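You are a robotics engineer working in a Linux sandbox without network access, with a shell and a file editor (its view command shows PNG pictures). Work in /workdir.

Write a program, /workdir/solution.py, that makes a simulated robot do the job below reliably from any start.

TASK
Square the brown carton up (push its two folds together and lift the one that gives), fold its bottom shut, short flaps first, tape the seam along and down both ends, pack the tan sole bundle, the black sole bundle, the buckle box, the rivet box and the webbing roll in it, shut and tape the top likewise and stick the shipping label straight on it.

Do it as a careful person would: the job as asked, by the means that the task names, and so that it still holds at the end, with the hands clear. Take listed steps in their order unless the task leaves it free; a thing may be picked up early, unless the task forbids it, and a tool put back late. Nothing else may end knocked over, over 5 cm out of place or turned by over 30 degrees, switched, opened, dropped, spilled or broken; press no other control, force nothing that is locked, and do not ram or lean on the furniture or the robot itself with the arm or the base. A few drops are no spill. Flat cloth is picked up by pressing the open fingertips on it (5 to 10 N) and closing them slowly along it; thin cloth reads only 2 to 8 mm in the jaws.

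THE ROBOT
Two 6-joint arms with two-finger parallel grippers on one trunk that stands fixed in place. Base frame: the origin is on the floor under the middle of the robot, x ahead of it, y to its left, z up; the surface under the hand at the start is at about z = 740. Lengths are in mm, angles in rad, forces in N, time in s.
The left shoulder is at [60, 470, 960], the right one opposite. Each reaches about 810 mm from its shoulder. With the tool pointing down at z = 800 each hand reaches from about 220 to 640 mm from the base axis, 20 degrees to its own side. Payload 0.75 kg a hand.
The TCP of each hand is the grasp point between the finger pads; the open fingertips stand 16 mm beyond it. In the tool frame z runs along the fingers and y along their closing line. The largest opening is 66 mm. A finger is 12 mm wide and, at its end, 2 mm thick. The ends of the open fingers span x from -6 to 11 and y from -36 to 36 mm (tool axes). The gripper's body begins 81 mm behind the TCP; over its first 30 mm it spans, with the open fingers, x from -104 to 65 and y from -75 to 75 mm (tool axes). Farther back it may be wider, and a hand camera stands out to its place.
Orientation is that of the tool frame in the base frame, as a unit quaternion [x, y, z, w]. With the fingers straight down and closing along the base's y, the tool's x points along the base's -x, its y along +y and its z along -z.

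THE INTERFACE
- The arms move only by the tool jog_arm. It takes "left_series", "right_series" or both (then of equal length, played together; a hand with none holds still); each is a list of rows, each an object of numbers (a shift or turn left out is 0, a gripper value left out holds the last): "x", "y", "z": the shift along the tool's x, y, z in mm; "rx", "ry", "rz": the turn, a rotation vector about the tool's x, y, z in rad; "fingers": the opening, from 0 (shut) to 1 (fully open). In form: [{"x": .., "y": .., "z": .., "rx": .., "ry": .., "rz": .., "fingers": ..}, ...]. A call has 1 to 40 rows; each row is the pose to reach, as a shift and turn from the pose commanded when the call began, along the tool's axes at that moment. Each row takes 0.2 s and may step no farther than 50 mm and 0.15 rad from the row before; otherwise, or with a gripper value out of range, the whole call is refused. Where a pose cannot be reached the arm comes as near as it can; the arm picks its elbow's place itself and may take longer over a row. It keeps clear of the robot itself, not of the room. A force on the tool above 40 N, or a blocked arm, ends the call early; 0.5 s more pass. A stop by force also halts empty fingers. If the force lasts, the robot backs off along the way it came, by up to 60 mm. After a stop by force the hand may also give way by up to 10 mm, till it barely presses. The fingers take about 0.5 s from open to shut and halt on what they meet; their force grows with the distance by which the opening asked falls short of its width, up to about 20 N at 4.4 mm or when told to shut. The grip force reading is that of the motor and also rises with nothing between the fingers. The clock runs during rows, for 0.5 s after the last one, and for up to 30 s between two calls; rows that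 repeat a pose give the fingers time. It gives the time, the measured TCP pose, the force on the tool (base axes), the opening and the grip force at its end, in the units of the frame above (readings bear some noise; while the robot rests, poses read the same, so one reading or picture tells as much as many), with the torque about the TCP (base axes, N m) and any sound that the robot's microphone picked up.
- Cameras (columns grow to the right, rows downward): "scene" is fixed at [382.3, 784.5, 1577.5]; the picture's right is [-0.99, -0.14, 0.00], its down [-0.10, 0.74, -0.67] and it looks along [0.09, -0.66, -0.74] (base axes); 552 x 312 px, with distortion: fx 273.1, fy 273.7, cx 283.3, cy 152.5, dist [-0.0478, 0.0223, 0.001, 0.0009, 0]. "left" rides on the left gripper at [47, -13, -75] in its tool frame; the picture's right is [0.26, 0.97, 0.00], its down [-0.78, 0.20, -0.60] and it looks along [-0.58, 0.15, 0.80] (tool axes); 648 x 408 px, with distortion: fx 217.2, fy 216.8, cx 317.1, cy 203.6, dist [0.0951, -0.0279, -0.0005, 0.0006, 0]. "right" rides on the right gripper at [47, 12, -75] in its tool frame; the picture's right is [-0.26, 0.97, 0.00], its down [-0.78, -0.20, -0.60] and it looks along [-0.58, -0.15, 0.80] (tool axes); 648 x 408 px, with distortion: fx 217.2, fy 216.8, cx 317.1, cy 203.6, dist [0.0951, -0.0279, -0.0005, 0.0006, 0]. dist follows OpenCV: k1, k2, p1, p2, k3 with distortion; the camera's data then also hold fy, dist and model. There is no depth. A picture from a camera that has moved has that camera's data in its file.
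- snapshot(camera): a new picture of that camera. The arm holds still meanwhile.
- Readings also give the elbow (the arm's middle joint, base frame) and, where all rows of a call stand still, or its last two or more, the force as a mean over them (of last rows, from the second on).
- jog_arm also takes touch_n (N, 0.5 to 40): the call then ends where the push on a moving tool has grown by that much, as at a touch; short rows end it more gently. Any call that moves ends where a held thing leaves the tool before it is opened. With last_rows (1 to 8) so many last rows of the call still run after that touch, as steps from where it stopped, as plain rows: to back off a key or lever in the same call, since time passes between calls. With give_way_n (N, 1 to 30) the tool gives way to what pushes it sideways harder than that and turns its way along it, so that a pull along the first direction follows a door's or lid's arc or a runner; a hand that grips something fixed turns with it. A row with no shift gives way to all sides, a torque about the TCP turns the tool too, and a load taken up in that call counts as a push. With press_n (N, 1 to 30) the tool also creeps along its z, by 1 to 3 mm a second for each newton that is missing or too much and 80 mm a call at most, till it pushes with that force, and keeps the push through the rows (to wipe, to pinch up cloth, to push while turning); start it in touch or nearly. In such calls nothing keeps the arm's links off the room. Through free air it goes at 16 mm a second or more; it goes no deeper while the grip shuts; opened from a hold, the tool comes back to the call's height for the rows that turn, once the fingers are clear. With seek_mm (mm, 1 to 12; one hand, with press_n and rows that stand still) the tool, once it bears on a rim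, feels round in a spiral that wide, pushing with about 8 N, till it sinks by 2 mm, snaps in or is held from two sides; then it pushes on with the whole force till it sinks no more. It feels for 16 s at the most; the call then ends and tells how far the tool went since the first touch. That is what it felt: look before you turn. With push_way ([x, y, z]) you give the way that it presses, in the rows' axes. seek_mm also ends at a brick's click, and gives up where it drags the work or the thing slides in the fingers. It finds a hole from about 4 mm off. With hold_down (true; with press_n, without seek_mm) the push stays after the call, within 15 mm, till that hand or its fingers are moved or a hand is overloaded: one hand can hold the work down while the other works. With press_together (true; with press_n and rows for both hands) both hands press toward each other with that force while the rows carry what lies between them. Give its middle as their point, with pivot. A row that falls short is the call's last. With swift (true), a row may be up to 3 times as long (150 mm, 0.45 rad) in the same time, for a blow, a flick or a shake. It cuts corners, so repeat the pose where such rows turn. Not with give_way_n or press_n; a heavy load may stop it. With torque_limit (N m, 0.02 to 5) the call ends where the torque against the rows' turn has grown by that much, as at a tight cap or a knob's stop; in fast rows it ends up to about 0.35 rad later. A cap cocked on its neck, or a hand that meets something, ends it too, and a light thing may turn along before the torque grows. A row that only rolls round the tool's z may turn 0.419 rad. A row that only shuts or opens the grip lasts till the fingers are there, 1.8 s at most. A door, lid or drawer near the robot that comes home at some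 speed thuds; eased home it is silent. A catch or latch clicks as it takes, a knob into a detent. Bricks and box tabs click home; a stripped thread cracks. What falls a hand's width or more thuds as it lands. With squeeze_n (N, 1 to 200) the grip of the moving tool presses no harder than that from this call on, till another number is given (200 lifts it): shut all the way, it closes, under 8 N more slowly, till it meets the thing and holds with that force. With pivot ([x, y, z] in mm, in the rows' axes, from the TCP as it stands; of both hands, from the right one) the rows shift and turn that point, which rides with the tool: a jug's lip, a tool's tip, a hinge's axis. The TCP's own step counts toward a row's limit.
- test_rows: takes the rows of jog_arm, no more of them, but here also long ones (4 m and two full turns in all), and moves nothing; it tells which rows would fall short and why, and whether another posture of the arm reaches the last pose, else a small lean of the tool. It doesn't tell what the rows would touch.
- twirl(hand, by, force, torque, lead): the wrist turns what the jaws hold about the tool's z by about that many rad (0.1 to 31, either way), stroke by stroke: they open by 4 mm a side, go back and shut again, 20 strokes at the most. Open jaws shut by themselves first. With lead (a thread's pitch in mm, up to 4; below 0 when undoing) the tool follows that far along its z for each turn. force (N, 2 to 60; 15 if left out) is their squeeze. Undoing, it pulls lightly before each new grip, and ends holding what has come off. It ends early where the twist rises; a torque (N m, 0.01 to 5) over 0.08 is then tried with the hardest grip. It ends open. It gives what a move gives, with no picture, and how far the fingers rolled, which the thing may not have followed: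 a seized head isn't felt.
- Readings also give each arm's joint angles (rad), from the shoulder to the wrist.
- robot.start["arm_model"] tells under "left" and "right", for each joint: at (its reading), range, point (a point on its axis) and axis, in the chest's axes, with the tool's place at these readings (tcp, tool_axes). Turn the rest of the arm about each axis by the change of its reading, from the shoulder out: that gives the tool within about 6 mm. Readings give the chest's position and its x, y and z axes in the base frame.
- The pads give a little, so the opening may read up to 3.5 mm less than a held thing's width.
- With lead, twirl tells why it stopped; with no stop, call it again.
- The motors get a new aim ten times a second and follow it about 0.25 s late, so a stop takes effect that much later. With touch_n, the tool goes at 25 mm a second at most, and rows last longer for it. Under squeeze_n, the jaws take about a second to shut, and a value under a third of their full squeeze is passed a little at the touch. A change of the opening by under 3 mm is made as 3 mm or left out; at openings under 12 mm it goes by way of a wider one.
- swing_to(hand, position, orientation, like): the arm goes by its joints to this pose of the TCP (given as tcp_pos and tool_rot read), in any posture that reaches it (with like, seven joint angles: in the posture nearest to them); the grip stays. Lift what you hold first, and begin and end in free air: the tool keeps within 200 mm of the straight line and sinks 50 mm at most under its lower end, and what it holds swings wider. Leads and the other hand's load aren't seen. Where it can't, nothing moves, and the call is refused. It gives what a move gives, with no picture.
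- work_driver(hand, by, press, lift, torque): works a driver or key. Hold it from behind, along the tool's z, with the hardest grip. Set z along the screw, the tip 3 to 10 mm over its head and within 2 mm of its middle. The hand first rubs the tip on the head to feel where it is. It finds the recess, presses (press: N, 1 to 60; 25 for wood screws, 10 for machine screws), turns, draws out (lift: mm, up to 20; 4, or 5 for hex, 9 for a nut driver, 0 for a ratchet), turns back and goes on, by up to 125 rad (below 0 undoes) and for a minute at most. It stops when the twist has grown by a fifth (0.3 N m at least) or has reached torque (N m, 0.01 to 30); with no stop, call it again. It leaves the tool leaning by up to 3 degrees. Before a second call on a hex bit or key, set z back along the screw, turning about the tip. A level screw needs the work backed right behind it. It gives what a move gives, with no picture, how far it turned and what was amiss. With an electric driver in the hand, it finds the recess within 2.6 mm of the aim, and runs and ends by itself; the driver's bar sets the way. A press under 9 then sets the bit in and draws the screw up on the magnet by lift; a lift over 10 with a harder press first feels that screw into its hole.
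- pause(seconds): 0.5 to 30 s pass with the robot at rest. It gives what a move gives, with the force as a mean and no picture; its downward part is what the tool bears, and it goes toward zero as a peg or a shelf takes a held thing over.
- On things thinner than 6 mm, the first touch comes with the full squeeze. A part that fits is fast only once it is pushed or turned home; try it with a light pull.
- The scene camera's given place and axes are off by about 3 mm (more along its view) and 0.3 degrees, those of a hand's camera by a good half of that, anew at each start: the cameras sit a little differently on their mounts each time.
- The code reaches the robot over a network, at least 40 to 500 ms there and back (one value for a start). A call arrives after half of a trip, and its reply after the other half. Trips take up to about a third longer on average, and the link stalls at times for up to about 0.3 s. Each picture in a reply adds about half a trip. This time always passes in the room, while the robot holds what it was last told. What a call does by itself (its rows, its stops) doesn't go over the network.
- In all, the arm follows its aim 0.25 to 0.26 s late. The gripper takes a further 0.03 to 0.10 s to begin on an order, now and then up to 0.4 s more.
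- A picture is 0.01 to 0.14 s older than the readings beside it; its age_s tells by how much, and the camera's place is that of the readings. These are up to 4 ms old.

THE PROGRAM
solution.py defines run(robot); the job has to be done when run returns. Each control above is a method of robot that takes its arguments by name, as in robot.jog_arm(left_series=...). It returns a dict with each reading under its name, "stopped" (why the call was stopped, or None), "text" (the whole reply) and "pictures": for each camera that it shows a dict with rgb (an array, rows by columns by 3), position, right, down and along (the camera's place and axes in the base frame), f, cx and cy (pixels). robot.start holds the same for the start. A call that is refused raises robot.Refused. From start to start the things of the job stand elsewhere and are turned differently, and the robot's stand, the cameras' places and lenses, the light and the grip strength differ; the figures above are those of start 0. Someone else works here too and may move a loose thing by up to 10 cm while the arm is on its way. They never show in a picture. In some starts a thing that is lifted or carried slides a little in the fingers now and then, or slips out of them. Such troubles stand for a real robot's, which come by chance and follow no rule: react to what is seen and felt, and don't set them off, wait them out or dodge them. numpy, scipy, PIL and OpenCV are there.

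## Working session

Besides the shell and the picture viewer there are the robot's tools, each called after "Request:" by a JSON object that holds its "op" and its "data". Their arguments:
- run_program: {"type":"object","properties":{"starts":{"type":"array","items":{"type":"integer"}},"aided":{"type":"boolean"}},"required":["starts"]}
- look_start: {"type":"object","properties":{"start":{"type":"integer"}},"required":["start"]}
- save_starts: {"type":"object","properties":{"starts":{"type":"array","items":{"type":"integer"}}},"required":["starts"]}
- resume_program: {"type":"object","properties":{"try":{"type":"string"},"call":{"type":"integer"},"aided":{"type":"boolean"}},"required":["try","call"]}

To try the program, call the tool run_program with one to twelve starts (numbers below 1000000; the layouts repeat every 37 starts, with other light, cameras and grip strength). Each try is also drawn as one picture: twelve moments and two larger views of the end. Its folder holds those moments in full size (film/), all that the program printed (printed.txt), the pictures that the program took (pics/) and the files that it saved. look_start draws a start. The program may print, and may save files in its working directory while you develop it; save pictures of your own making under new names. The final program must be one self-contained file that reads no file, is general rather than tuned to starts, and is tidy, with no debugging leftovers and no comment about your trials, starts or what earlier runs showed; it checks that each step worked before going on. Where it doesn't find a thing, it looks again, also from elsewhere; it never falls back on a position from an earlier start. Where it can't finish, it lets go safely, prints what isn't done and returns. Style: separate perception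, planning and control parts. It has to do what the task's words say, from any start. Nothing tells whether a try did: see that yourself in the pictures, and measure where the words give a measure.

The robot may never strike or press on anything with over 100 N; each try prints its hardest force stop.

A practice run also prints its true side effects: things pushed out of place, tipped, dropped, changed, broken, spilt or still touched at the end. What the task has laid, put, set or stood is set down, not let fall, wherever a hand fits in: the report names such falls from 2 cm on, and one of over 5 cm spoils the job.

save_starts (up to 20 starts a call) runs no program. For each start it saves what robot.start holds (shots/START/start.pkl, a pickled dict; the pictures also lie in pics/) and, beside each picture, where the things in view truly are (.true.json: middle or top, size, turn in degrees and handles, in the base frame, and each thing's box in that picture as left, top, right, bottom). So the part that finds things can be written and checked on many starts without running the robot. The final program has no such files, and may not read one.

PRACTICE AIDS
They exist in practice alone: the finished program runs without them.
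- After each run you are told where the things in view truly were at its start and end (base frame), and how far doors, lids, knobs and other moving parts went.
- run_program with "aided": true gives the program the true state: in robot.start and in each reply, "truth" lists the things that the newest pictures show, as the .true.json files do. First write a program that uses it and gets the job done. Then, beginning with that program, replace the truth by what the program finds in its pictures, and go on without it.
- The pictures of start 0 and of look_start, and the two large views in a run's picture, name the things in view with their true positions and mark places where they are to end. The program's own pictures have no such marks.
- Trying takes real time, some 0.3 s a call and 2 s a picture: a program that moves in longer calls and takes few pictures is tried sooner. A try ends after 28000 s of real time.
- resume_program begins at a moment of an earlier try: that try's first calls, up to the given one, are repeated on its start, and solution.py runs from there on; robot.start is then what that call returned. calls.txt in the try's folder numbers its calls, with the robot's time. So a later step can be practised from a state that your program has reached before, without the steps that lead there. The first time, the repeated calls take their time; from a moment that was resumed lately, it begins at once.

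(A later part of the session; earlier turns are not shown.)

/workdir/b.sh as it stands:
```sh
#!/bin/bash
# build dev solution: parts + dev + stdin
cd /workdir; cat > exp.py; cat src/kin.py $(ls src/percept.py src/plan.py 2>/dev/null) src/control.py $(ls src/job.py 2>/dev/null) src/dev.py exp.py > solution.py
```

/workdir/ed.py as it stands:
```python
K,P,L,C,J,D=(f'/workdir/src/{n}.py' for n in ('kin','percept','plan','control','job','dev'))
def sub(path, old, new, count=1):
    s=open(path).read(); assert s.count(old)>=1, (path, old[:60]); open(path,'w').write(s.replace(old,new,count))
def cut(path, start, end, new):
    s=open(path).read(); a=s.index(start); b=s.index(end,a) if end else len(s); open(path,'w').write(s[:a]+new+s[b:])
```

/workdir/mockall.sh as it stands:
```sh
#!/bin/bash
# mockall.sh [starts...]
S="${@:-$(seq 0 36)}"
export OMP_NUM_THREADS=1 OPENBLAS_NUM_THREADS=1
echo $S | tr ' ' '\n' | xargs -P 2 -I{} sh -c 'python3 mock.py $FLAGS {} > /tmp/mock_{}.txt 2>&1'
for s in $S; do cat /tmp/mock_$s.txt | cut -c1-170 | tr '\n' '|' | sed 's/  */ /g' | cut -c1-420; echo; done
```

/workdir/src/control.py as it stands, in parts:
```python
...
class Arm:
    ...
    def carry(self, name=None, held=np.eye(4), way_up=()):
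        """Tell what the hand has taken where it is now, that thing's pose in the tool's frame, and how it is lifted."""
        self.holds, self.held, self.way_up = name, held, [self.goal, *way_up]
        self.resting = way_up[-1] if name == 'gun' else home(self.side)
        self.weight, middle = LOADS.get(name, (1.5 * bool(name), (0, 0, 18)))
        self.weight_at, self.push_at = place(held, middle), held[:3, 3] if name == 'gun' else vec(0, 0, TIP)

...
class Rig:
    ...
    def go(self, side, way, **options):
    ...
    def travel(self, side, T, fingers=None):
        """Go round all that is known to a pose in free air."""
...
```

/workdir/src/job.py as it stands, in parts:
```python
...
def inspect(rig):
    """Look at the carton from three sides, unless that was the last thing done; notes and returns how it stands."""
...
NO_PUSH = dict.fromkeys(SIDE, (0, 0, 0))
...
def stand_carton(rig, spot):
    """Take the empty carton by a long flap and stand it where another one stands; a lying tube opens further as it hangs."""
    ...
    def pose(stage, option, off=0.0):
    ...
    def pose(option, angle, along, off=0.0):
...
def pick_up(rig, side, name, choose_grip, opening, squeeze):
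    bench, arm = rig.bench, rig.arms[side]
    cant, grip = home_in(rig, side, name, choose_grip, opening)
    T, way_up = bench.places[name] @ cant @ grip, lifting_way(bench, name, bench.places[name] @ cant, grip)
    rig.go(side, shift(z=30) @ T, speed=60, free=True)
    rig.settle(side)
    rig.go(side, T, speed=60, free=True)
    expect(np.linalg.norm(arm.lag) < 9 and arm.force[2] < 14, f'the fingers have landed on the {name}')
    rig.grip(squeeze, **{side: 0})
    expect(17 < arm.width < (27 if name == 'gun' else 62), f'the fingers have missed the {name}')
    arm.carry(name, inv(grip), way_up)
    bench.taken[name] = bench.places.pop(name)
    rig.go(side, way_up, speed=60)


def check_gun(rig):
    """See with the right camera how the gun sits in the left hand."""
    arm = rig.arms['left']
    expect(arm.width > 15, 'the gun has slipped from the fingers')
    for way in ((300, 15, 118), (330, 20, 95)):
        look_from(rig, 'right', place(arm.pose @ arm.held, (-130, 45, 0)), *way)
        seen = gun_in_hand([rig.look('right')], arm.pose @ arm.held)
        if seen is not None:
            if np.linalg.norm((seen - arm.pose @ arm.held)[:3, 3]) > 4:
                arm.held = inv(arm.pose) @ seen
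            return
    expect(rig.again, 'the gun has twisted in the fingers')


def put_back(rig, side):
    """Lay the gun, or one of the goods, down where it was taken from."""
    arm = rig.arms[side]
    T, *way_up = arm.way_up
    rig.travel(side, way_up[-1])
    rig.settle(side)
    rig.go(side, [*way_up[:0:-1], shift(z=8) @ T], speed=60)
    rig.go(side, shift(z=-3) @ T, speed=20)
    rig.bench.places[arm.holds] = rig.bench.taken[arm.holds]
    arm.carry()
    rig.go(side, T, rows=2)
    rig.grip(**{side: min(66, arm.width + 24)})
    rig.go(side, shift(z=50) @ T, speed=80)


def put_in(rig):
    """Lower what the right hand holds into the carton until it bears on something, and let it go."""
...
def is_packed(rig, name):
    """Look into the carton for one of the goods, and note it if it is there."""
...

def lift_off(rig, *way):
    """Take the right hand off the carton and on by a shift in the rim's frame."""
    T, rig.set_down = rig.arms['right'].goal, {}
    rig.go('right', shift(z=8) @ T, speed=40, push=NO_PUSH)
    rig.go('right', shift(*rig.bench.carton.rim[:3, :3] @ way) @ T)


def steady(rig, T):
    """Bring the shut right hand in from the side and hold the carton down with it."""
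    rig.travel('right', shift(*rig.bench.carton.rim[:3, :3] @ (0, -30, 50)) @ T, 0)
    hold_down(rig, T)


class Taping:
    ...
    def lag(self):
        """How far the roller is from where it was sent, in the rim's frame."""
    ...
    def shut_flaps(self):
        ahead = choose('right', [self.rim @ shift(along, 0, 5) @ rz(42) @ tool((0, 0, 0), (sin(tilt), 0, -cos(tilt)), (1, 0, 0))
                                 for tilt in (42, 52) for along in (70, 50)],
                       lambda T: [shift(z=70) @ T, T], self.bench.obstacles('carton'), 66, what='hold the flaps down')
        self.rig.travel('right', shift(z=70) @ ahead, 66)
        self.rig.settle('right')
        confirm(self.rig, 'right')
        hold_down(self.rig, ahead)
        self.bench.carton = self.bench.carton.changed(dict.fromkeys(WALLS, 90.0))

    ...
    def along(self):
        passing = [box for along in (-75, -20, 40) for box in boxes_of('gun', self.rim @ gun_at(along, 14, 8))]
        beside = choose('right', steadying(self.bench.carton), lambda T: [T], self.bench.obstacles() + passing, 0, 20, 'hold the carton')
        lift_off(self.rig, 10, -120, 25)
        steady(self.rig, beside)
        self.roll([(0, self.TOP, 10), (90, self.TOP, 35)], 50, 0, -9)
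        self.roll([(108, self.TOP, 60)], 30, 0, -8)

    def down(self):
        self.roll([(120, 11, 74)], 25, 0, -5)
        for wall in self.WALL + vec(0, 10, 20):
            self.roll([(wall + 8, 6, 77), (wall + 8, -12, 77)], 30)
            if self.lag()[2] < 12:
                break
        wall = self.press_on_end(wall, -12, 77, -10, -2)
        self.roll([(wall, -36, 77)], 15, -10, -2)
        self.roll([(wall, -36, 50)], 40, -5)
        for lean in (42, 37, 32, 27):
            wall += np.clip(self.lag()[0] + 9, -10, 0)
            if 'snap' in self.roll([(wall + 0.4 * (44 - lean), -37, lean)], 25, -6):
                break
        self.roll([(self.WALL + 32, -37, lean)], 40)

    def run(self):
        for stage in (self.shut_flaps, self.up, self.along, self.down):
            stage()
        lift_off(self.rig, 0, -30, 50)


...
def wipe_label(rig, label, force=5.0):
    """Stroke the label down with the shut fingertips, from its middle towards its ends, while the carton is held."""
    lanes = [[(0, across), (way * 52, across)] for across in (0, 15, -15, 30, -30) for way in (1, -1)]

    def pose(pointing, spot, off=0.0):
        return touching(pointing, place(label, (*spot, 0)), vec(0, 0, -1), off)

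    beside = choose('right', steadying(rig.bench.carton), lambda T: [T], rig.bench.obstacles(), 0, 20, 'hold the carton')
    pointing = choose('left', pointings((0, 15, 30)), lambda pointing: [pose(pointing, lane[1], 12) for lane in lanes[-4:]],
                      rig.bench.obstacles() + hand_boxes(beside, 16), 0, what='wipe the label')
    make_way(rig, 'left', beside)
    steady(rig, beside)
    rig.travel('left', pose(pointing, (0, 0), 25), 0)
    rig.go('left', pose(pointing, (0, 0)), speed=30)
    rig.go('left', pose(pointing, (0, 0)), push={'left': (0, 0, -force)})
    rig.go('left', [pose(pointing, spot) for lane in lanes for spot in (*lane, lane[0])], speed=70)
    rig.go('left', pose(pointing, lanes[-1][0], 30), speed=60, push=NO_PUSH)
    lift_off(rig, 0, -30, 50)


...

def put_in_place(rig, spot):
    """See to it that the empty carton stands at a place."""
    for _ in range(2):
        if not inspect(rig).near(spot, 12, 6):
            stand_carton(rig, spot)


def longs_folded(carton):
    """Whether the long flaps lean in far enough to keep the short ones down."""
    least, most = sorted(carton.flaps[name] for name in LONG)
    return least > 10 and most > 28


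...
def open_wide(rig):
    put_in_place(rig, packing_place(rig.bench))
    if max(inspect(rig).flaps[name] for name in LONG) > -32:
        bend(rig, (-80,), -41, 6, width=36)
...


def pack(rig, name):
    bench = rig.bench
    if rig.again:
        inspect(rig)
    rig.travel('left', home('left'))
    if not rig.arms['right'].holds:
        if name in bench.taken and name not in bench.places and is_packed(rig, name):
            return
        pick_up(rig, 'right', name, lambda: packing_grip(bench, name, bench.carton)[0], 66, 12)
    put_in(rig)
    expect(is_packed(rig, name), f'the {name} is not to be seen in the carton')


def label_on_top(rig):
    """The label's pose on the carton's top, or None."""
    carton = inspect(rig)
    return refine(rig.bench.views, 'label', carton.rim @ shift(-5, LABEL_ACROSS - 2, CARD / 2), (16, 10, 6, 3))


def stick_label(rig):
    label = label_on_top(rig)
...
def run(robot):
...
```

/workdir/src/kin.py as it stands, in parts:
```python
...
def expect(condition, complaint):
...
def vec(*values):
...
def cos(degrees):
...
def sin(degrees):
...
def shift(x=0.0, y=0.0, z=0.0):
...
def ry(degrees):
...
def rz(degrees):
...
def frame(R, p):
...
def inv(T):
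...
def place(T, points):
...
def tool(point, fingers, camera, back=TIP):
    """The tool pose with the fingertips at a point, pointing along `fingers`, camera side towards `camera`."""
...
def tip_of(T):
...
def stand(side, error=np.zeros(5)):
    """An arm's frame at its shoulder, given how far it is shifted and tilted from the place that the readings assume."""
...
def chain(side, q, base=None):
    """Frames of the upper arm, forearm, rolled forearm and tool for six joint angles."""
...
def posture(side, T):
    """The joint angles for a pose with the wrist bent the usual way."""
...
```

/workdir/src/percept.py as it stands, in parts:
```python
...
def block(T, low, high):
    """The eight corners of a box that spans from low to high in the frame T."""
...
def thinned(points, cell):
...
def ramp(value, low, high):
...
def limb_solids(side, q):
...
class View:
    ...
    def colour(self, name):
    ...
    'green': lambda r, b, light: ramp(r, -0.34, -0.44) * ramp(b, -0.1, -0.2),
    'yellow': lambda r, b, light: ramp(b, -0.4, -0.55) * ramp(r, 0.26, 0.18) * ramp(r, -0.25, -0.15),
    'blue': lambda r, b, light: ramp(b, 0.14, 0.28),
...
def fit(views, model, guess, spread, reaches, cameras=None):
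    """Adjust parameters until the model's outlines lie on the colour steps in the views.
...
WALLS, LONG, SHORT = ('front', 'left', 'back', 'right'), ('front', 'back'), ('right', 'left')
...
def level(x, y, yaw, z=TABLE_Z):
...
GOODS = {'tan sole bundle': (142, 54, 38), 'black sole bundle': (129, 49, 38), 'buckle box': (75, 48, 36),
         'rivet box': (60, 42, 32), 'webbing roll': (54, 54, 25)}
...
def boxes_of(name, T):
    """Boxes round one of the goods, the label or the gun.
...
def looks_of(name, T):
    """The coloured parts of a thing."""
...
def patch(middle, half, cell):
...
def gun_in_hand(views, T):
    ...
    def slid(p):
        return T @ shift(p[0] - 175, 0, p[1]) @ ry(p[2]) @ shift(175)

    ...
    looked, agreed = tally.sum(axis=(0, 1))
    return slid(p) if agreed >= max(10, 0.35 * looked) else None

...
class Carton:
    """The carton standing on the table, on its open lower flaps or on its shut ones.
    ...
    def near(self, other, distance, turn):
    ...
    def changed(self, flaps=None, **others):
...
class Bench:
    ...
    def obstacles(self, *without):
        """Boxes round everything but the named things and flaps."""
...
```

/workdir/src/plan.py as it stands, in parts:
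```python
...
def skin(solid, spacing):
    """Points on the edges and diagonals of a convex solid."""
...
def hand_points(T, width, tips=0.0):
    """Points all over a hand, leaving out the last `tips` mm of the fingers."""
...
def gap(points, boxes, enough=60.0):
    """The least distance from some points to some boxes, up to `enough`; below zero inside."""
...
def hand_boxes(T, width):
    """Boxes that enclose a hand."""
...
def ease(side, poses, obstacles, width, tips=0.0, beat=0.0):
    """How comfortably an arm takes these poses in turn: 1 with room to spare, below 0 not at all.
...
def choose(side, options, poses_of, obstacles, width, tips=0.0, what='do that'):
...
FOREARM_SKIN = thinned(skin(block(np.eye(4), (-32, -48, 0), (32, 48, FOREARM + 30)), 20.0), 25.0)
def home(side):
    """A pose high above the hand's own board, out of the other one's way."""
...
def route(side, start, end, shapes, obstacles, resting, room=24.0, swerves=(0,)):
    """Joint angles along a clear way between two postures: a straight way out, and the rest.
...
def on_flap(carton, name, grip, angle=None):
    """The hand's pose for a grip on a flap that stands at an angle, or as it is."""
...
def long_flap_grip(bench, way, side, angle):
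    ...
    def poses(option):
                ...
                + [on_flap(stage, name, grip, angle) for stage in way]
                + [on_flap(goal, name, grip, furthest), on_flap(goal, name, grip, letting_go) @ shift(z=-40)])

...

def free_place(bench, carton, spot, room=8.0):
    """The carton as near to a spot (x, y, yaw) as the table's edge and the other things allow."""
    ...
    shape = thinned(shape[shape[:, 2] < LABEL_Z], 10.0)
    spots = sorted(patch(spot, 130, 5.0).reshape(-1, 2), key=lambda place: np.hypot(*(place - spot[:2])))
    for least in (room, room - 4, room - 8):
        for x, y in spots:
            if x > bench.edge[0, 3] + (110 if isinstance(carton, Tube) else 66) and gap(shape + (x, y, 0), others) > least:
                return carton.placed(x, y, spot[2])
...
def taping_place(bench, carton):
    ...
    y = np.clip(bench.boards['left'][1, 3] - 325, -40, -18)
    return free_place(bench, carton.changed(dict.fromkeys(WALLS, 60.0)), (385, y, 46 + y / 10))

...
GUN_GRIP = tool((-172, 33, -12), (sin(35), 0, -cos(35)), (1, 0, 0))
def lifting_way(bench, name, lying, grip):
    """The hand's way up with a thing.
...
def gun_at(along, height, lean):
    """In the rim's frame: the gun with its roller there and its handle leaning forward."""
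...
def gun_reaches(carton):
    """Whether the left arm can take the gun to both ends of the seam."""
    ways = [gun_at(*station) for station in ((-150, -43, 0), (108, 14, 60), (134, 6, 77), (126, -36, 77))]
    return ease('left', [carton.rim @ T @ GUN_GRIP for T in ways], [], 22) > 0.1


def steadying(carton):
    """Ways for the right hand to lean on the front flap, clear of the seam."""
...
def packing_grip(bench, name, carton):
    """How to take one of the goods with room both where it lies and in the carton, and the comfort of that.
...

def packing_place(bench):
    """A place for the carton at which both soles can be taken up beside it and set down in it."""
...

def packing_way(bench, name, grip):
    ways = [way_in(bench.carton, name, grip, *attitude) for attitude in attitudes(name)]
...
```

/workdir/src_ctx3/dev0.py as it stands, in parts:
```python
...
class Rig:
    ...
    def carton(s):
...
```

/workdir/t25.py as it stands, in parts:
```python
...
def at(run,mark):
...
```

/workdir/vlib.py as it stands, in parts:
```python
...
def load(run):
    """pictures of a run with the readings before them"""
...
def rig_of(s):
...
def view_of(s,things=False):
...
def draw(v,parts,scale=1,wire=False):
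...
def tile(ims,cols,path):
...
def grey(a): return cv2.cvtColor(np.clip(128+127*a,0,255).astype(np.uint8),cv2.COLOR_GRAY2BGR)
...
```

```bash
cd /workdir && python3 - <<'E'
from vlib import *
ims=[]
for s in load('083_start129'):
    if s['n'] in (246,248,281):
        g=rig_of(s); v=view_of(s); a=g.arms['left']; T=a.pose@a.held
        def slid(p): return T @ shift(p[0] - 175, 0, p[1]) @ ry(p[2]) @ shift(175)
        def model(p):
            roll = [block(slid(p) @ shift(-107, 60) @ rz(turn), (-53.5, -9.4, -24), (53.5, 9.4, 24)) for turn in range(0, 180, 20)]
            return [('orange', roll), looks_of('gun', slid(p))[1]]
        p,t=fit([v],model,np.zeros(3),vec(5,3,5),(16,10,6,3,3)); print(s['n'],p,t.tolist())
        ims.append(draw(v,model(p))[:260,100:520]); ims.append(grey(2*v.colour('orange')-1)[:260,100:520])
tile(ims[::2]+ims[1::2],3,'v/a.png')
E
grep -h "  gun " runs/08*/log.txt | grep -v refine | cut -c18- | sed 's/  */ /g' | tr '\n' '|'
```

```text
246 [-1.   2.4 -4.2] [[[62.0, 22.0], [13.0, 2.0]]]
248 [ 3.9  0.1 -0.1] [[[51.0, 17.0], [11.0, 1.0]]]
281 [ 2.1  4.8 -1.1] [[[61.0, 30.0], [8.0, 6.0]]]
 gun [ 0. -0. -3.] TRUE -2 -9| gun [ 0. -0. -3.] TRUE -0 -7| gun [1. 0. 3.] TRUE -1 2| gun [ 2. 0. -1.] TRUE 0 -5| gun [1. 0. 1.] TRUE -1 -4| gun [1. 0. 5.] TRUE 2 -2| gun [-1. 0. 3.] TRUE 1 -4| gun [ 1. -0. -2.] TRUE -2 -0| gun [ 1. 0. -1.] TRUE 1 -7| gun [ 3. 0. -1.] TRUE -0 -9| gun [0. 0. 3.] TRUE 1 1| gun [-1. 0. 1.] TRUE -1 -0| gun [-0. -0. 3.] TRUE 0 -0| gun None TRUE 1 2| gun [3. 0. 6.] TRUE -0 2| gun [2. 0. 3.] TRUE -2 -4| gun [-1. 0. 2.] TRUE -2 -4| gun [2. 0. 1.] TRUE 1 3| gun [-0. 0. -1.] TRUE 1 -1| gun [6. 0. 1.] TRUE 1 0| gun [1. 0. 3.] TRUE -3 1| gun [3. 0. 2.] TRUE -0 -4| gun [ 0. 0. -1.] TRUE -0 -5| gun [5. 0. 9.] TRUE 0 1| gun [-2. 0. -2.]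 TRUE -4 4| gun [ 1. 0. -3.] TRUE -0 4| gun None TRUE -0 6| gun None TRUE -0 6| gun [2. 0. 8.] TRUE -0 6| gun [-0. 0. 7.] TRUE -2 6| gun [-1. 0. 13.] TRUE -1 3| gun [3. 0. 1.] TRUE -1 -3| gun [-2. -0. 0.] TRUE -1 -2| gun [3. 0. 3.] TRUE 1 2| gun [2. 0. 2.] TRUE -0 1| gun [3. 0. 1.] TRUE -1 1| gun [2. 0. 0.] TRUE -2 1|
```

View /workdir/v/a.png

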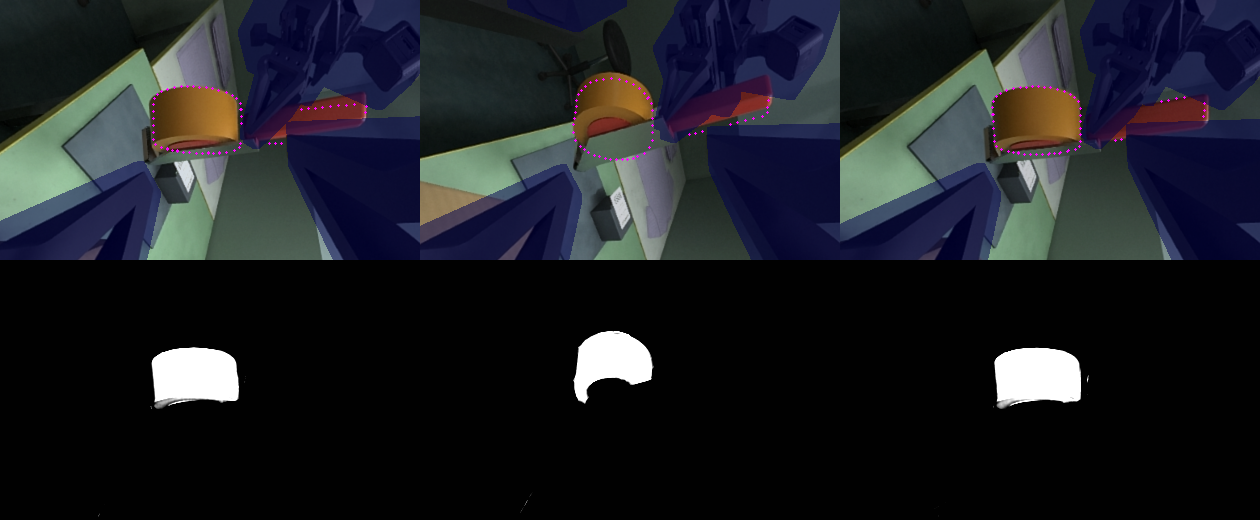

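```bash
cd /workdir && grep -n "class Bench" -A42 src/percept.py && cat > /tmp/e.py <<'E'
import sys; sys.path.insert(0,'/workdir')
from ed import *
sub(P,"ramp(r, 0.26, 0.18) * ramp(r, -0.25, -0.15),","ramp(r, 0.26, 0.18) * ramp(r, -0.25, -0.15) * ramp(light, 3.7, 4.1),")
sub(P,"agreed >= max(10, 0.35 * looked) else None","agreed >= max(10, 0.27 * looked) else None")
sub(J,"if np.linalg.norm((seen - arm.pose @ arm.held)[:3, 3]) > 4:","if np.any(np.abs((inv(seen) @ arm.pose @ arm.held)[:3, 3]) > (5, 5, 12)):")
# long flaps: look at the angles on the way as well
sub(L,"""                + [on_flap(goal, name, grip, furthest), on_flap(goal, name, grip, letting_go) @ shift(z=-40)])""",
"""                + [on_flap(goal, name, grip, passed) for passed in np.linspace(min(angle, letting_go), furthest, 9)]
                + [on_flap(goal, name, grip, letting_go) @ shift(z=-40)])""")
# taping
sub(L,"def steadying(carton):",'''def holding_shut(bench):
    """The open right hand with a fingertip on each long flap, its arm clear of the gun's way up the right end."""
    rim = bench.carton.rim
    passing = [box for station in ((-150, -43, 0), (-120, 12, 2), (-70, 14, 5)) for box in boxes_of('gun', rim @ gun_at(*station))]

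    def room(T):
        forearm = place(chain('right', posture('right', T))[1], FOREARM_SKIN)
        return min(gap(forearm, passing, 12), gap(hand_points(T, 66), passing) + 9)

    poses = [rim @ shift(along, 0, 5) @ rz(turn) @ tool((0, 0, 0), (sin(tilt), 0, -cos(tilt)), (1, 0, 0))
             for along in (70, 60, 50) for tilt in (42, 47, 52) for turn in (42, 47, 52)]
    poses = [T for T in poses if ease('right', [shift(z=70) @ T, T], bench.obstacles('carton'), 66) > 0.15]
    expect(poses, 'the right hand has no room to hold the flaps down')
    return max(poses, key=room)


def steadying(carton):''')
cut(J,"        ahead = choose('right', [self.rim","        self.rig.travel('right', shift(z=70) @ ahead","        ahead = holding_shut(self.bench)\n")
cut(J,"def lift_off(rig, *way):","def steady(",'''def lift_off(rig, ways=((0, -30, 50),)):
    """Take the right hand off the carton and on by one of some shifts in the rim's frame."""
    T, rig.set_down = rig.arms['right'].goal, {}
    rig.go('right', shift(z=8) @ T, speed=40, push=NO_PUSH)
    ends = [shift(*rig.bench.carton.rim[:3, :3] @ way) @ T for way in ways]
    rig.go('right', choose('right', ends, lambda end: [end], [], 0, what='draw back'))


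''')
sub(J,"lift_off(self.rig, 10, -120, 25)","lift_off(self.rig, ((10, -120, 25), (-15, -120, 20), (-40, -115, 15)))")
sub(J,"lift_off(self.rig, 0, -30, 50)","lift_off(self.rig)"); sub(J,"lift_off(rig, 0, -30, 50)","lift_off(rig)")
cut(J,"        self.roll([(wall, -36, 77)], 15, -10, -2)","    def run(self):",'''        self.roll([(wall, -36, 77)], 15, -10, -2)
        low = -38 - np.clip(self.lag()[2], 0, 12)
        self.roll([(wall, low, 77)], 15, -10, -2)
        self.roll([(wall, low, 50)], 40, -5)
        for lean in (42, 37, 32, 27):
            wall += np.clip(self.lag()[0] + 9, -10, 0)
            if 'snap' in self.roll([(wall + 0.4 * (44 - lean), low - 1, lean)], 25, -6):
                break
        self.roll([(self.WALL + 32, low - 1, lean)], 40)

''')
# packing place with a margin
cut(L,"def packing_place(bench):","def packing_way",'''def splayed(carton):
    return carton.changed(dict.fromkeys(LONG, -41.0))


def packing_room(bench, carton):
    """The comfort with which the next two goods can be taken up beside the carton and set down in it."""
    waiting = [name for name in GOODS if name in bench.places][:2]
    return min([packing_grip(bench, name, splayed(carton))[1] for name in waiting], default=1)


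def packing_place(bench):
    """A place for the carton that leaves room for packing even if it comes to stand a little aside."""
    found = []
    for x in (380, 355, 335, 315):
        nearest = free_place(bench, splayed(Carton(0, 0, 0, legs=False)), (x, -45, 90)).changed(dict.fromkeys(LONG, 0.0))
        places = [nearest.changed(y=nearest.y + aside) for aside in range(-8, 41, 8)]
        rooms = [packing_room(bench, there) for there in places]
        found += [(min(0.4, *rooms[k - 1:k + 2]) + min(0.4, rooms[k]) / 4, places[k]) for k in range(1, len(places) - 1)]
        merit, best = max(found, key=lambda pair: pair[0])
        if merit > 0.42:
            break
    return best


''')
cut(J,"def put_in_place(rig, spot):","def longs_folded",'''def put_in_place(rig, spot, suits=lambda carton: True):
    """See to it that the open carton stands at a place."""
    for _ in range(2):
        if not (inspect(rig).near(spot, 12, 6) and suits(rig.bench.carton)):
            stand_carton(rig, spot)


''')
sub(J,"    put_in_place(rig, packing_place(rig.bench))\n","    put_in_place(rig, packing_place(rig.bench), partial(packing_room, rig.bench))\n")
cut(J,"def pack(rig, name):","def label_on_top",'''def pack(rig, name):
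    bench = rig.bench

    def choose_grip():
        return packing_grip(bench, name, bench.carton)[0]

    if rig.again:
        inspect(rig)
    if name in bench.places and not choose_grip():
        open_wide(rig)
    rig.travel('left', home('left'))
    if not rig.arms['right'].holds:
        if name in bench.taken and name not in bench.places and is_packed(rig, name):
            return
        pick_up(rig, 'right', name, choose_grip, 66, 12)
    put_in(rig)
    expect(is_packed(rig, name), f'the {name} is not to be seen in the carton')


''')
# a thing that has slipped goes back to where it first lay
cut(J,"    T, way_up = bench.places[name] @ cant @ grip","    rig.go(side, shift(z=30) @ T",'''    origin = bench.taken.get(name, bench.places[name])
    (T, *way_up), way_back = ([lying @ cant @ grip, *lifting_way(bench, name, lying @ cant, grip)] for lying in (bench.places[name], origin))
''')
sub(J,"""    arm.carry(name, inv(grip), way_up)
    bench.taken[name] = bench.places.pop(name)
""","""    arm.carry(name, inv(grip), way_back)
    bench.taken[name] = origin
    del bench.places[name]
""")
sub(J,"rig.bench.places[arm.holds] = rig.bench.taken[arm.holds]","rig.bench.places[arm.holds] = rig.bench.taken.pop(arm.holds)")
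sub(J,'"""Lay the gun, or one of the goods, down where it was taken from."""','"""Lay the gun, or one of the goods, down where it was first taken from."""')
sub(C,"self.holds, self.held, self.way_up = name, held, [self.goal, *way_up]","self.holds, self.held, self.way_up = name, held, way_up")
sub(C,"Tell what the hand has taken where it is now, that thing's pose in the tool's frame, and how it is lifted.","Tell what the hand has taken, that thing's pose in the tool's frame, and the hand's way up from where it belongs.")
E
python3 /tmp/e.py; ./b.sh <<'E'
AID=False
E
python3 t23.py 083_start117 083_start139 082_start96 083_start125; python3 t20.py 083_start117 083_start139 082_start96 083_start125 082_start93 | cut -c1-200
```

```text
758:class Bench:
759-    """Where the things on the table are.
760-
761-    `places` has the poses of the loose things that lie about, `taken` those from which things were picked up,
762-    and `packed` those of the packed goods in the rim's frame."""
763-
764-    def __init__(self, found):
765-        self.edge, self.boards = found['edge'], {side: found[side] for side in SIDE}
766-        self.places = {name: found[name] for name in BELONGS['left'] + BELONGS['right'] if name in found}
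767-        self.packed, self.taken, self.feeder = {}, {}, found.get('label')
768-        self.carton = self.last_seen = Tube(*place(found['flat'], (0, WIDTH / 2, 0))[:2], heading(found['flat']), 2.0)
769-        self.views = self.seen_at = None
770-
771-    def grounded(self, name, T):
772-        """The pose of one of the goods at the height of what it lies on."""
773-        if name not in GOODS:
774-            return T
775-        on_board = within(np.r_[self.boards['right'][:2, 3], heading(self.boards['right'])], BOARD_SIZES['right'], T[:2, 3])
776-        return level(*T[:2, 3], heading(T), BOARD_Z if on_board else TABLE_Z)
777-
778-    def things(self, *without):
779-        """Boxes round the goods, the gun, the label and its feeder, but for the named ones."""
780-        poses = {**self.places, **{name: self.carton.rim @ T for name, T in self.packed.items()}}
781-        found = [box for name, T in poses.items() if name not in without for box in boxes_of(name, T)]
782-        feeder = self.places.get('label', self.feeder)
783-        return found if feeder is None else found + [block(feeder, (-34, -61, -76), (88, 61, -3))]
784-
785-    def obstacles(self, *without):
786-        """Boxes round everything but the named things and flaps."""
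787-        middle = (self.boards['left'][1, 3] + self.boards['right'][1, 3]) / 2
788-        found = [block(self.edge, (0, -800, -100), (800, 800, 0)), block(np.eye(4), (-400, -800, 0), (184, 800, 838)),
789-                 block(self.edge @ shift(488, middle - 10) @ ry(36), (0, -225, 0), (60, 225, 335))]
790-        found += [board_solid(side, T) for side, T in self.boards.items()]
791-        return found + self.things(*without) + ([] if 'carton' in without else self.carton.solids(without))
083_start117 398:TA+0.99 | 430:BL+0.56 | 457:BU+0.35/0.81 | 485:RI-0.00 | 487:RI-0.00 | 508:WE+0.85
083_start139 362:TA+0.92 | 400:BL+0.78 | 432:BU+0.38/0.85 | 456:RI+0.51/0.92 | 479:WE+0.89
082_start96 389:TA+0.89 | 415:BL+0.73 | 438:BU+0.23/0.39 | 468:RI+0.50/0.93 | 492:WE+0.85
083_start125 414:TA+0.97 | 438:BL+0.49 | 461:BU+0.18/0.34 | 487:RI+0.76/1.14 | 512:WE+0.90
083_start117 30:[-2,-2,0,1]/none 32:none/[-2,0,0,1] 407:[-1,-2,0,2]/none 410:none/[-2,-1,0,1] 412:none/[-3,-1,0,1]
083_start139 30:[2,-6,0,-11]/none 32:[3,-17,0,0]/[3,1,0,0] 340:none/none 343:[3,1,0,2]/[4,0,0,0] 345:[3,2,0,1]/[3,1,0,0] 371:[2,0,0,3]/none 374:none/[4,1,0,1] 376:[2,-4,0,9]/[3,1,0,1]
082_start96 30:[1,-2,0,0]/[-2,-2,0,4] 32:none/none 34:[1,-2,0,0]/[-2,-1,0,5] 36:none/none 38:none/none 40:[2,5,0,0]/[0,-1,0,0] 446:[2,-1,0,0] 449:[1,-1,0,0]
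083_start125 30:[-1,-10,0,-2]/none 32:none/none 34:[0,-5,0,-2]/none 36:[-1,-10,0,-2]/none 38:none/none
082_start93 30:[2,-5,0,-12]/none 32:none/[4,6,0,2]
```

```bash
cd /workdir && sed -i 's/^from vlib import \*$/from vlib import *\nimport os\nif os.environ.get("OLD"): COLOURS["yellow"]=lambda r, b, light: ramp(b, -0.4, -0.55) * ramp(r, 0.26, 0.18) * ramp(r, -0.25, -0.15)/' t20.py && OLD=1 python3 t20.py 083_start117 083_start139 082_start96 083_start125 082_start93 | cut -c1-200; FLAGS=-n ./mockall.sh 9 18 19 22 7 28 | grep . | cut -c1-250
```

```text
083_start117 30:[-2,-2,0,1]/none 32:none/[-2,0,0,1] 407:[-1,-2,0,2]/none 410:none/[-2,-1,0,1] 412:none/[-3,-1,0,1]
083_start139 30:[2,-6,0,-11]/none 32:[3,-17,0,0]/[3,1,0,0] 340:none/none 343:[3,1,0,2]/[4,0,0,0] 345:[3,2,0,1]/[3,1,0,0] 371:[2,0,0,3]/none 374:none/[4,1,0,1] 376:[2,-4,0,9]/[3,1,0,1]
082_start96 30:[1,-2,0,0]/[-2,-2,0,4] 32:none/none 34:[1,-2,0,0]/[-2,-1,0,5] 36:none/none 38:none/none 40:[2,5,0,0]/[0,-1,0,0] 446:[2,-1,0,0] 449:[1,-1,0,0]
083_start125 30:[-1,-10,0,-2]/none 32:none/none 34:[0,-5,0,-2]/none 36:[-1,-10,0,-2]/none 38:none/none
082_start93 30:[2,-5,0,-12]/none 32:none/[4,6,0,2]
[9] 426 Trouble: the left hand finds no clear way to [ 232. -140. 981.]|438 GAVE UP taping the top| calls 440 sim 1022s cpu 36s shift_flat/l/gun:-2 shift_flat/r/tan s:1 open_tube/l/gun:-0 open_tube/r/tan s:2|
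[18] 493 finished| calls 495 sim 1176s cpu 39s|
[19] 503 finished| calls 505 sim 1183s cpu 32s shift_flat/r/tan s:1 open_tube/l/gun:-2 flip/l/gun:2|
[22] 504 finished| calls 506 sim 1206s cpu 31s open_tube/l/gun:3|
[7] 506 finished| calls 508 sim 1200s cpu 38s shift_flat/r/tan s:1 open_tube/l/gun:-3 open_tube/r/tan s:1|
[28] 505 finished| calls 507 sim 1203s cpu 36s shift_flat/r/tan s:-1 open_tube/l/gun:-2 open_tube/r/tan s:-3|
```

```bash
cd /workdir && cat > t28.py <<'E'
from t25 import *
g=at('083_start120',338); b=g.bench
import itertools
b.places={n:T for n,T in b.places.items() if n=='label'}
gun=inv(GUN_GRIP); arm=g.arms['left']; load=boxes_of('gun',gun)
shape=thinned(np.concatenate([hand_points(np.eye(4),22)]+[skin(x,12.) for x in load]),12.)
for legs in (False,True):
 for x,y,yaw in ((385,-18,37),(385,-18,44),(385,-18,51),(378,-25,37),(378,-25,50),(392,-40,36),(385,-40,49),(422,-12,52),(365,9,49)):
  b.carton=c=Carton(x,y,yaw,90,legs,dict.fromkeys(WALLS,90.)); T=holding_shut(b); R=inv(c.rim)@T
  qr=posture('right',T); boxes=hand_boxes(T,66)+limb_solids('right',qr)[:2]
  up=level(420,y+310,45,900)@gun_at(0,0,0)@GUN_GRIP; goal=c.rim@gun_at(-150,-43,0)@GUN_GRIP
  try: r=route('left',posture('left',up),posture('left',goal),[shape,shape],b.obstacles()+boxes,up); ok=len(r[1])
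  except Trouble as e: ok=str(e)[:30]
  print(legs,x,y,yaw,'along',round(tip_of(R)[0]),'tilt',round(np.degrees(np.arccos(-R[2,2]))),'turn',round(np.degrees(np.arctan2(R[1,2],R[0,2]))),'gap',round(gap(place(goal,shape),boxes)),round(gap(place(goal,shape),b.obstacles())),ok)
E
python3 t28.py; grep -B8 TROUBLE /tmp/m9/log.txt | cut -c1-200
```

```text
False 385 -18 37 along 70 tilt 42 turn 42 gap 49 16 106
False 385 -18 44 along 70 tilt 42 turn 42 gap 32 16 117
False 385 -18 51 along 70 tilt 42 turn 52 gap 21 22 132
False 378 -25 37 along 70 tilt 42 turn 42 gap 49 16 107
False 378 -25 50 along 70 tilt 42 turn 47 gap 19 21 131
False 392 -40 36 along 70 tilt 42 turn 42 gap 46 16 104
False 385 -40 49 along 70 tilt 42 turn 47 gap 17 22 129
False 422 -12 52 along 70 tilt 52 turn 52 gap 26 22 139
False 365 9 49 along 70 tilt 42 turn 42 gap 27 16 155
True 385 -18 37 along 70 tilt 42 turn 42 gap 49 22 88
True 385 -18 44 along 70 tilt 42 turn 42 gap 32 22 100
True 385 -18 51 along 70 tilt 52 turn 52 gap 36 22 92
True 378 -25 37 along 70 tilt 42 turn 42 gap 49 22 119
True 378 -25 50 along 70 tilt 42 turn 52 gap 24 22 92
True 392 -40 36 along 70 tilt 42 turn 42 gap 46 22 87
True 385 -40 49 along 70 tilt 42 turn 52 gap 21 22 92
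True 422 -12 52 along 60 tilt 52 turn 52 gap 26 22 109
True 365 9 49 along 70 tilt 42 turn 42 gap 27 22 100
 327  724s  0.4m > bend (20, -15)
 340  763s  0.5m > fold_short_flap right
 354  804s  0.5m > fold_short_flap left
 368  843s  0.5m > fold_long_flaps U 355,-3 h44.2 sh88 f60 l60 b60 r60
 368  843s  0.5m    longs right [(60, 70.0), (45, 63.0)] (-0.0, 0, -1)
 402  917s  0.5m == 12 taping the top
 402  917s  0.5m > bend (92,) (35, -35)
 412  946s  0.6m > pick_up left gun
 426  985s  0.6m TROUBLE the left hand finds no clear way to [ 232. -140.  981.] ['tape_seam', 'run', 'up', 'travel', 'route', 'route']
```

```bash
cd /workdir && sed -i 's/^for legs in (False,True):/for legs in (False,):/; s/^ for x,y,yaw in .*/ for x,y,yaw in itertools.product((345,355),(-10,5),(38,44,50)):/' t28.py && python3 t28.py; grep -n "fold_long_flaps U\|fold_long_flaps L" /tmp/m*/log.txt | sed -E 's/.*m([0-9]+)\/log.*flaps (.) ([0-9]+),(-?[0-9]+).*/\1\2:\3,\4/' | sort -n | uniq | tr '\n' ' '
```

```text
False 345 -10 38 along 70 tilt 42 turn 42 gap 55 -11 the left hand has no room at [
False 345 -10 44 along 70 tilt 42 turn 42 gap 41 1 149
False 345 -10 50 along 70 tilt 42 turn 42 gap 25 13 the left hand finds no clear w
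False 345 5 38 along 70 tilt 42 turn 42 gap 57 -11 the left hand has no room at [
False 345 5 44 along 70 tilt 42 turn 42 gap 43 1 117
False 345 5 50 along 70 tilt 42 turn 42 gap 28 13 160
False 355 -10 38 along 70 tilt 42 turn 42 gap 53 -1 the left hand has no room at [
False 355 -10 44 along 70 tilt 42 turn 42 gap 39 11 149
False 355 -10 50 along 70 tilt 42 turn 42 gap 23 16 the left hand finds no clear w
False 355 5 38 along 70 tilt 42 turn 42 gap 56 -1 the left hand has no room at [
False 355 5 44 along 70 tilt 42 turn 42 gap 42 11 146
False 355 5 50 along 70 tilt 42 turn 42 gap 26 16 159
0L:380,-18 0U:380,-18 1L:385,-18 1U:385,-18 2L:385,-18 2U:385,-18 3L:385,-18 3U:385,-18 4L:385,-18 4U:385,-18 5L:385,-18 5U:385,-18 6L:385,-18 6U:385,-18 7L:385,22 7U:385,22 8L:385,-18 8U:385,-18 9L:370,12 9U:355,-3 10L:385,-18 10U:385,-18 11L:385,-18 11U:385,-18 12L:385,-18 12U:385,-18 13L:385,-18 13U:385,-18 14L:385,62 14U:385,62 15L:385,-18 15U:385,-18 16L:385,-18 16U:385,-18 17L:385,-18 17U:385,-18 18L:420,-18 18U:420,-18 19L:385,-40 19U:385,-40 20L:385,-18 20U:385,-18 21L:385,-18 21U:385,-18 22L:385,-18 22U:385,-18 23L:375,-8 23U:385,-3 24L:385,-18 24U:385,-18 25L:385,-18 25U:385,-18 26L:385,-18 26U:385,-18 27L:385,-18 27U:385,-18 28L:385,17 28U:385,17 29L:385,-18 29U:385,-18 30L:385,-37 30U:385,-37 31L:385,-38 31U:385,-38 32L:385,-37 32U:385,-37 33L:385,2 33U:385,2 34L:385,-18 34U:385,-18 35L:385,-37 35U:385,-37 36L:385,-18 36U:385,-18 
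```

```bash
cd /workdir && cat > t28.py <<'E'
from t25 import *
g=at('083_start120',338); b=g.bench
b.places={n:T for n,T in b.places.items() if n=='label'}
gun=inv(GUN_GRIP); arm=g.arms['left']; load=boxes_of('gun',gun)
shape=thinned(np.concatenate([hand_points(np.eye(4),22)]+[skin(x,12.) for x in load]),12.)
for legs in (False,True)[int(sys.argv[1]):][:1]:
 for x in (362,372,385,400):
  out=[]
  for y in (-45,-20,20):
   out.append(f'y{y}:')
   for yaw in (36,42,48,54):
    b.carton=c=Carton(x,y,yaw,90,legs,dict.fromkeys(WALLS,90.))
    if not gun_reaches(c): out.append('-'); continue
    try: T=holding_shut(b)
    except Trouble: out.append('H'); continue
    qr=posture('right',T); boxes=hand_boxes(T,66)+limb_solids('right',qr)[:2]
    up=level(420,y+310,45,900)@gun_at(0,0,0)@GUN_GRIP; goal=c.rim@gun_at(-150,-43,0)@GUN_GRIP
    try: r=route('left',posture('left',up),posture('left',goal),[shape,shape],b.obstacles()+boxes,up); ok='ok'
    except Trouble as e: ok='ROOM' if 'room' in str(e) else 'WAY'
    out.append(f'{ok}{gap(place(goal,shape),b.obstacles()[1:2]):.0f}')
  print(legs,x,*out,flush=True)
E
export OMP_NUM_THREADS=1; python3 t28.py 0 > /tmp/a0 & python3 t28.py 1 > /tmp/a1; wait; cat /tmp/a0 /tmp/a1
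```

```text
False 362 y-45: ok3 WAY14 ok16 WAY19 y-20: ok3 ok14 ok16 ok19 y20: ok3 ok14 ok16 ok19
False 372 y-45: ok13 ok16 ok16 ok26 y-20: ok13 ok16 ok16 ok26 y20: ok13 ok16 ok16 ok26
False 385 y-45: - ok16 ok22 ok37 y-20: - ok16 ok22 ok37 y20: ok16 ok16 ok22 ok37
False 400 y-45: - ok21 ok34 ok51 y-20: - ok21 ok34 ok51 y20: - ok21 ok34 ok51
True 362 y-45: ok28 ok31 ok38 - y-20: ok28 ok31 ok38 ok49 y20: ok28 ok31 ok38 ok49
True 372 y-45: ok31 ok37 ok46 - y-20: ok31 ok37 ok46 ok57 y20: ok31 ok37 ok46 ok57
True 385 y-45: ok38 ok46 ok56 - y-20: ok38 ok46 ok56 ok60 y20: ok38 ok46 ok56 ok60
True 400 y-45: - ok59 ok60 - y-20: ok50 ok59 ok60 ok60 y20: ok50 ok59 ok60 ok60
```

```bash
cd /workdir && cat > /tmp/e.py <<'E'
import sys; sys.path.insert(0,'/workdir')
from ed import *
sub(L,"def free_place(bench, carton, spot, room=8.0):","def free_place(bench, carton, spot, room=8.0, least_x=0.0):")
sub(L,"if x > bench.edge[0, 3] + (110 if isinstance(carton, Tube) else 66) and gap","if x > least_x and gap")
sub(L,"    spots = sorted(patch(spot, 130","    least_x = max(least_x, bench.edge[0, 3] + (110 if isinstance(carton, Tube) else 66))\n    spots = sorted(patch(spot, 130")
sub(L,"(385, y, 46 + y / 10))","(385, y, 46 + y / 10), least_x=378)")
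sub(L,'''to both ends of the seam."""''','''to both ends of the seam, the near one without meeting the robot's own stand."""''')
sub(L,"return ease('left', [carton.rim @ T @ GUN_GRIP for T in ways], [], 22) > 0.1","return (carton.legs or carton.x > 365) and ease('left', [carton.rim @ T @ GUN_GRIP for T in ways], [], 22) > 0.1")
E
python3 /tmp/e.py; ./b.sh <<'E'
AID=False
E
FLAGS=-n ./mockall.sh 9 23 | grep . | cut -c1-250; grep "fold_long" /tmp/m9/log.txt
```

```text
[9] 507 finished| calls 509 sim 1207s cpu 38s shift_flat/l/gun:-2 shift_flat/r/tan s:1 open_tube/l/gun:-0 open_tube/r/tan s:2|
[23] 493 finished| calls 495 sim 1173s cpu 32s|
 100  230s  0.1m > fold_long_flaps L 405,22 h44.2 sh88 f60 l60 b60 r60
 370  842s  0.5m > fold_long_flaps U 385,27 h44.2 sh88 f60 l60 b60 r60
```

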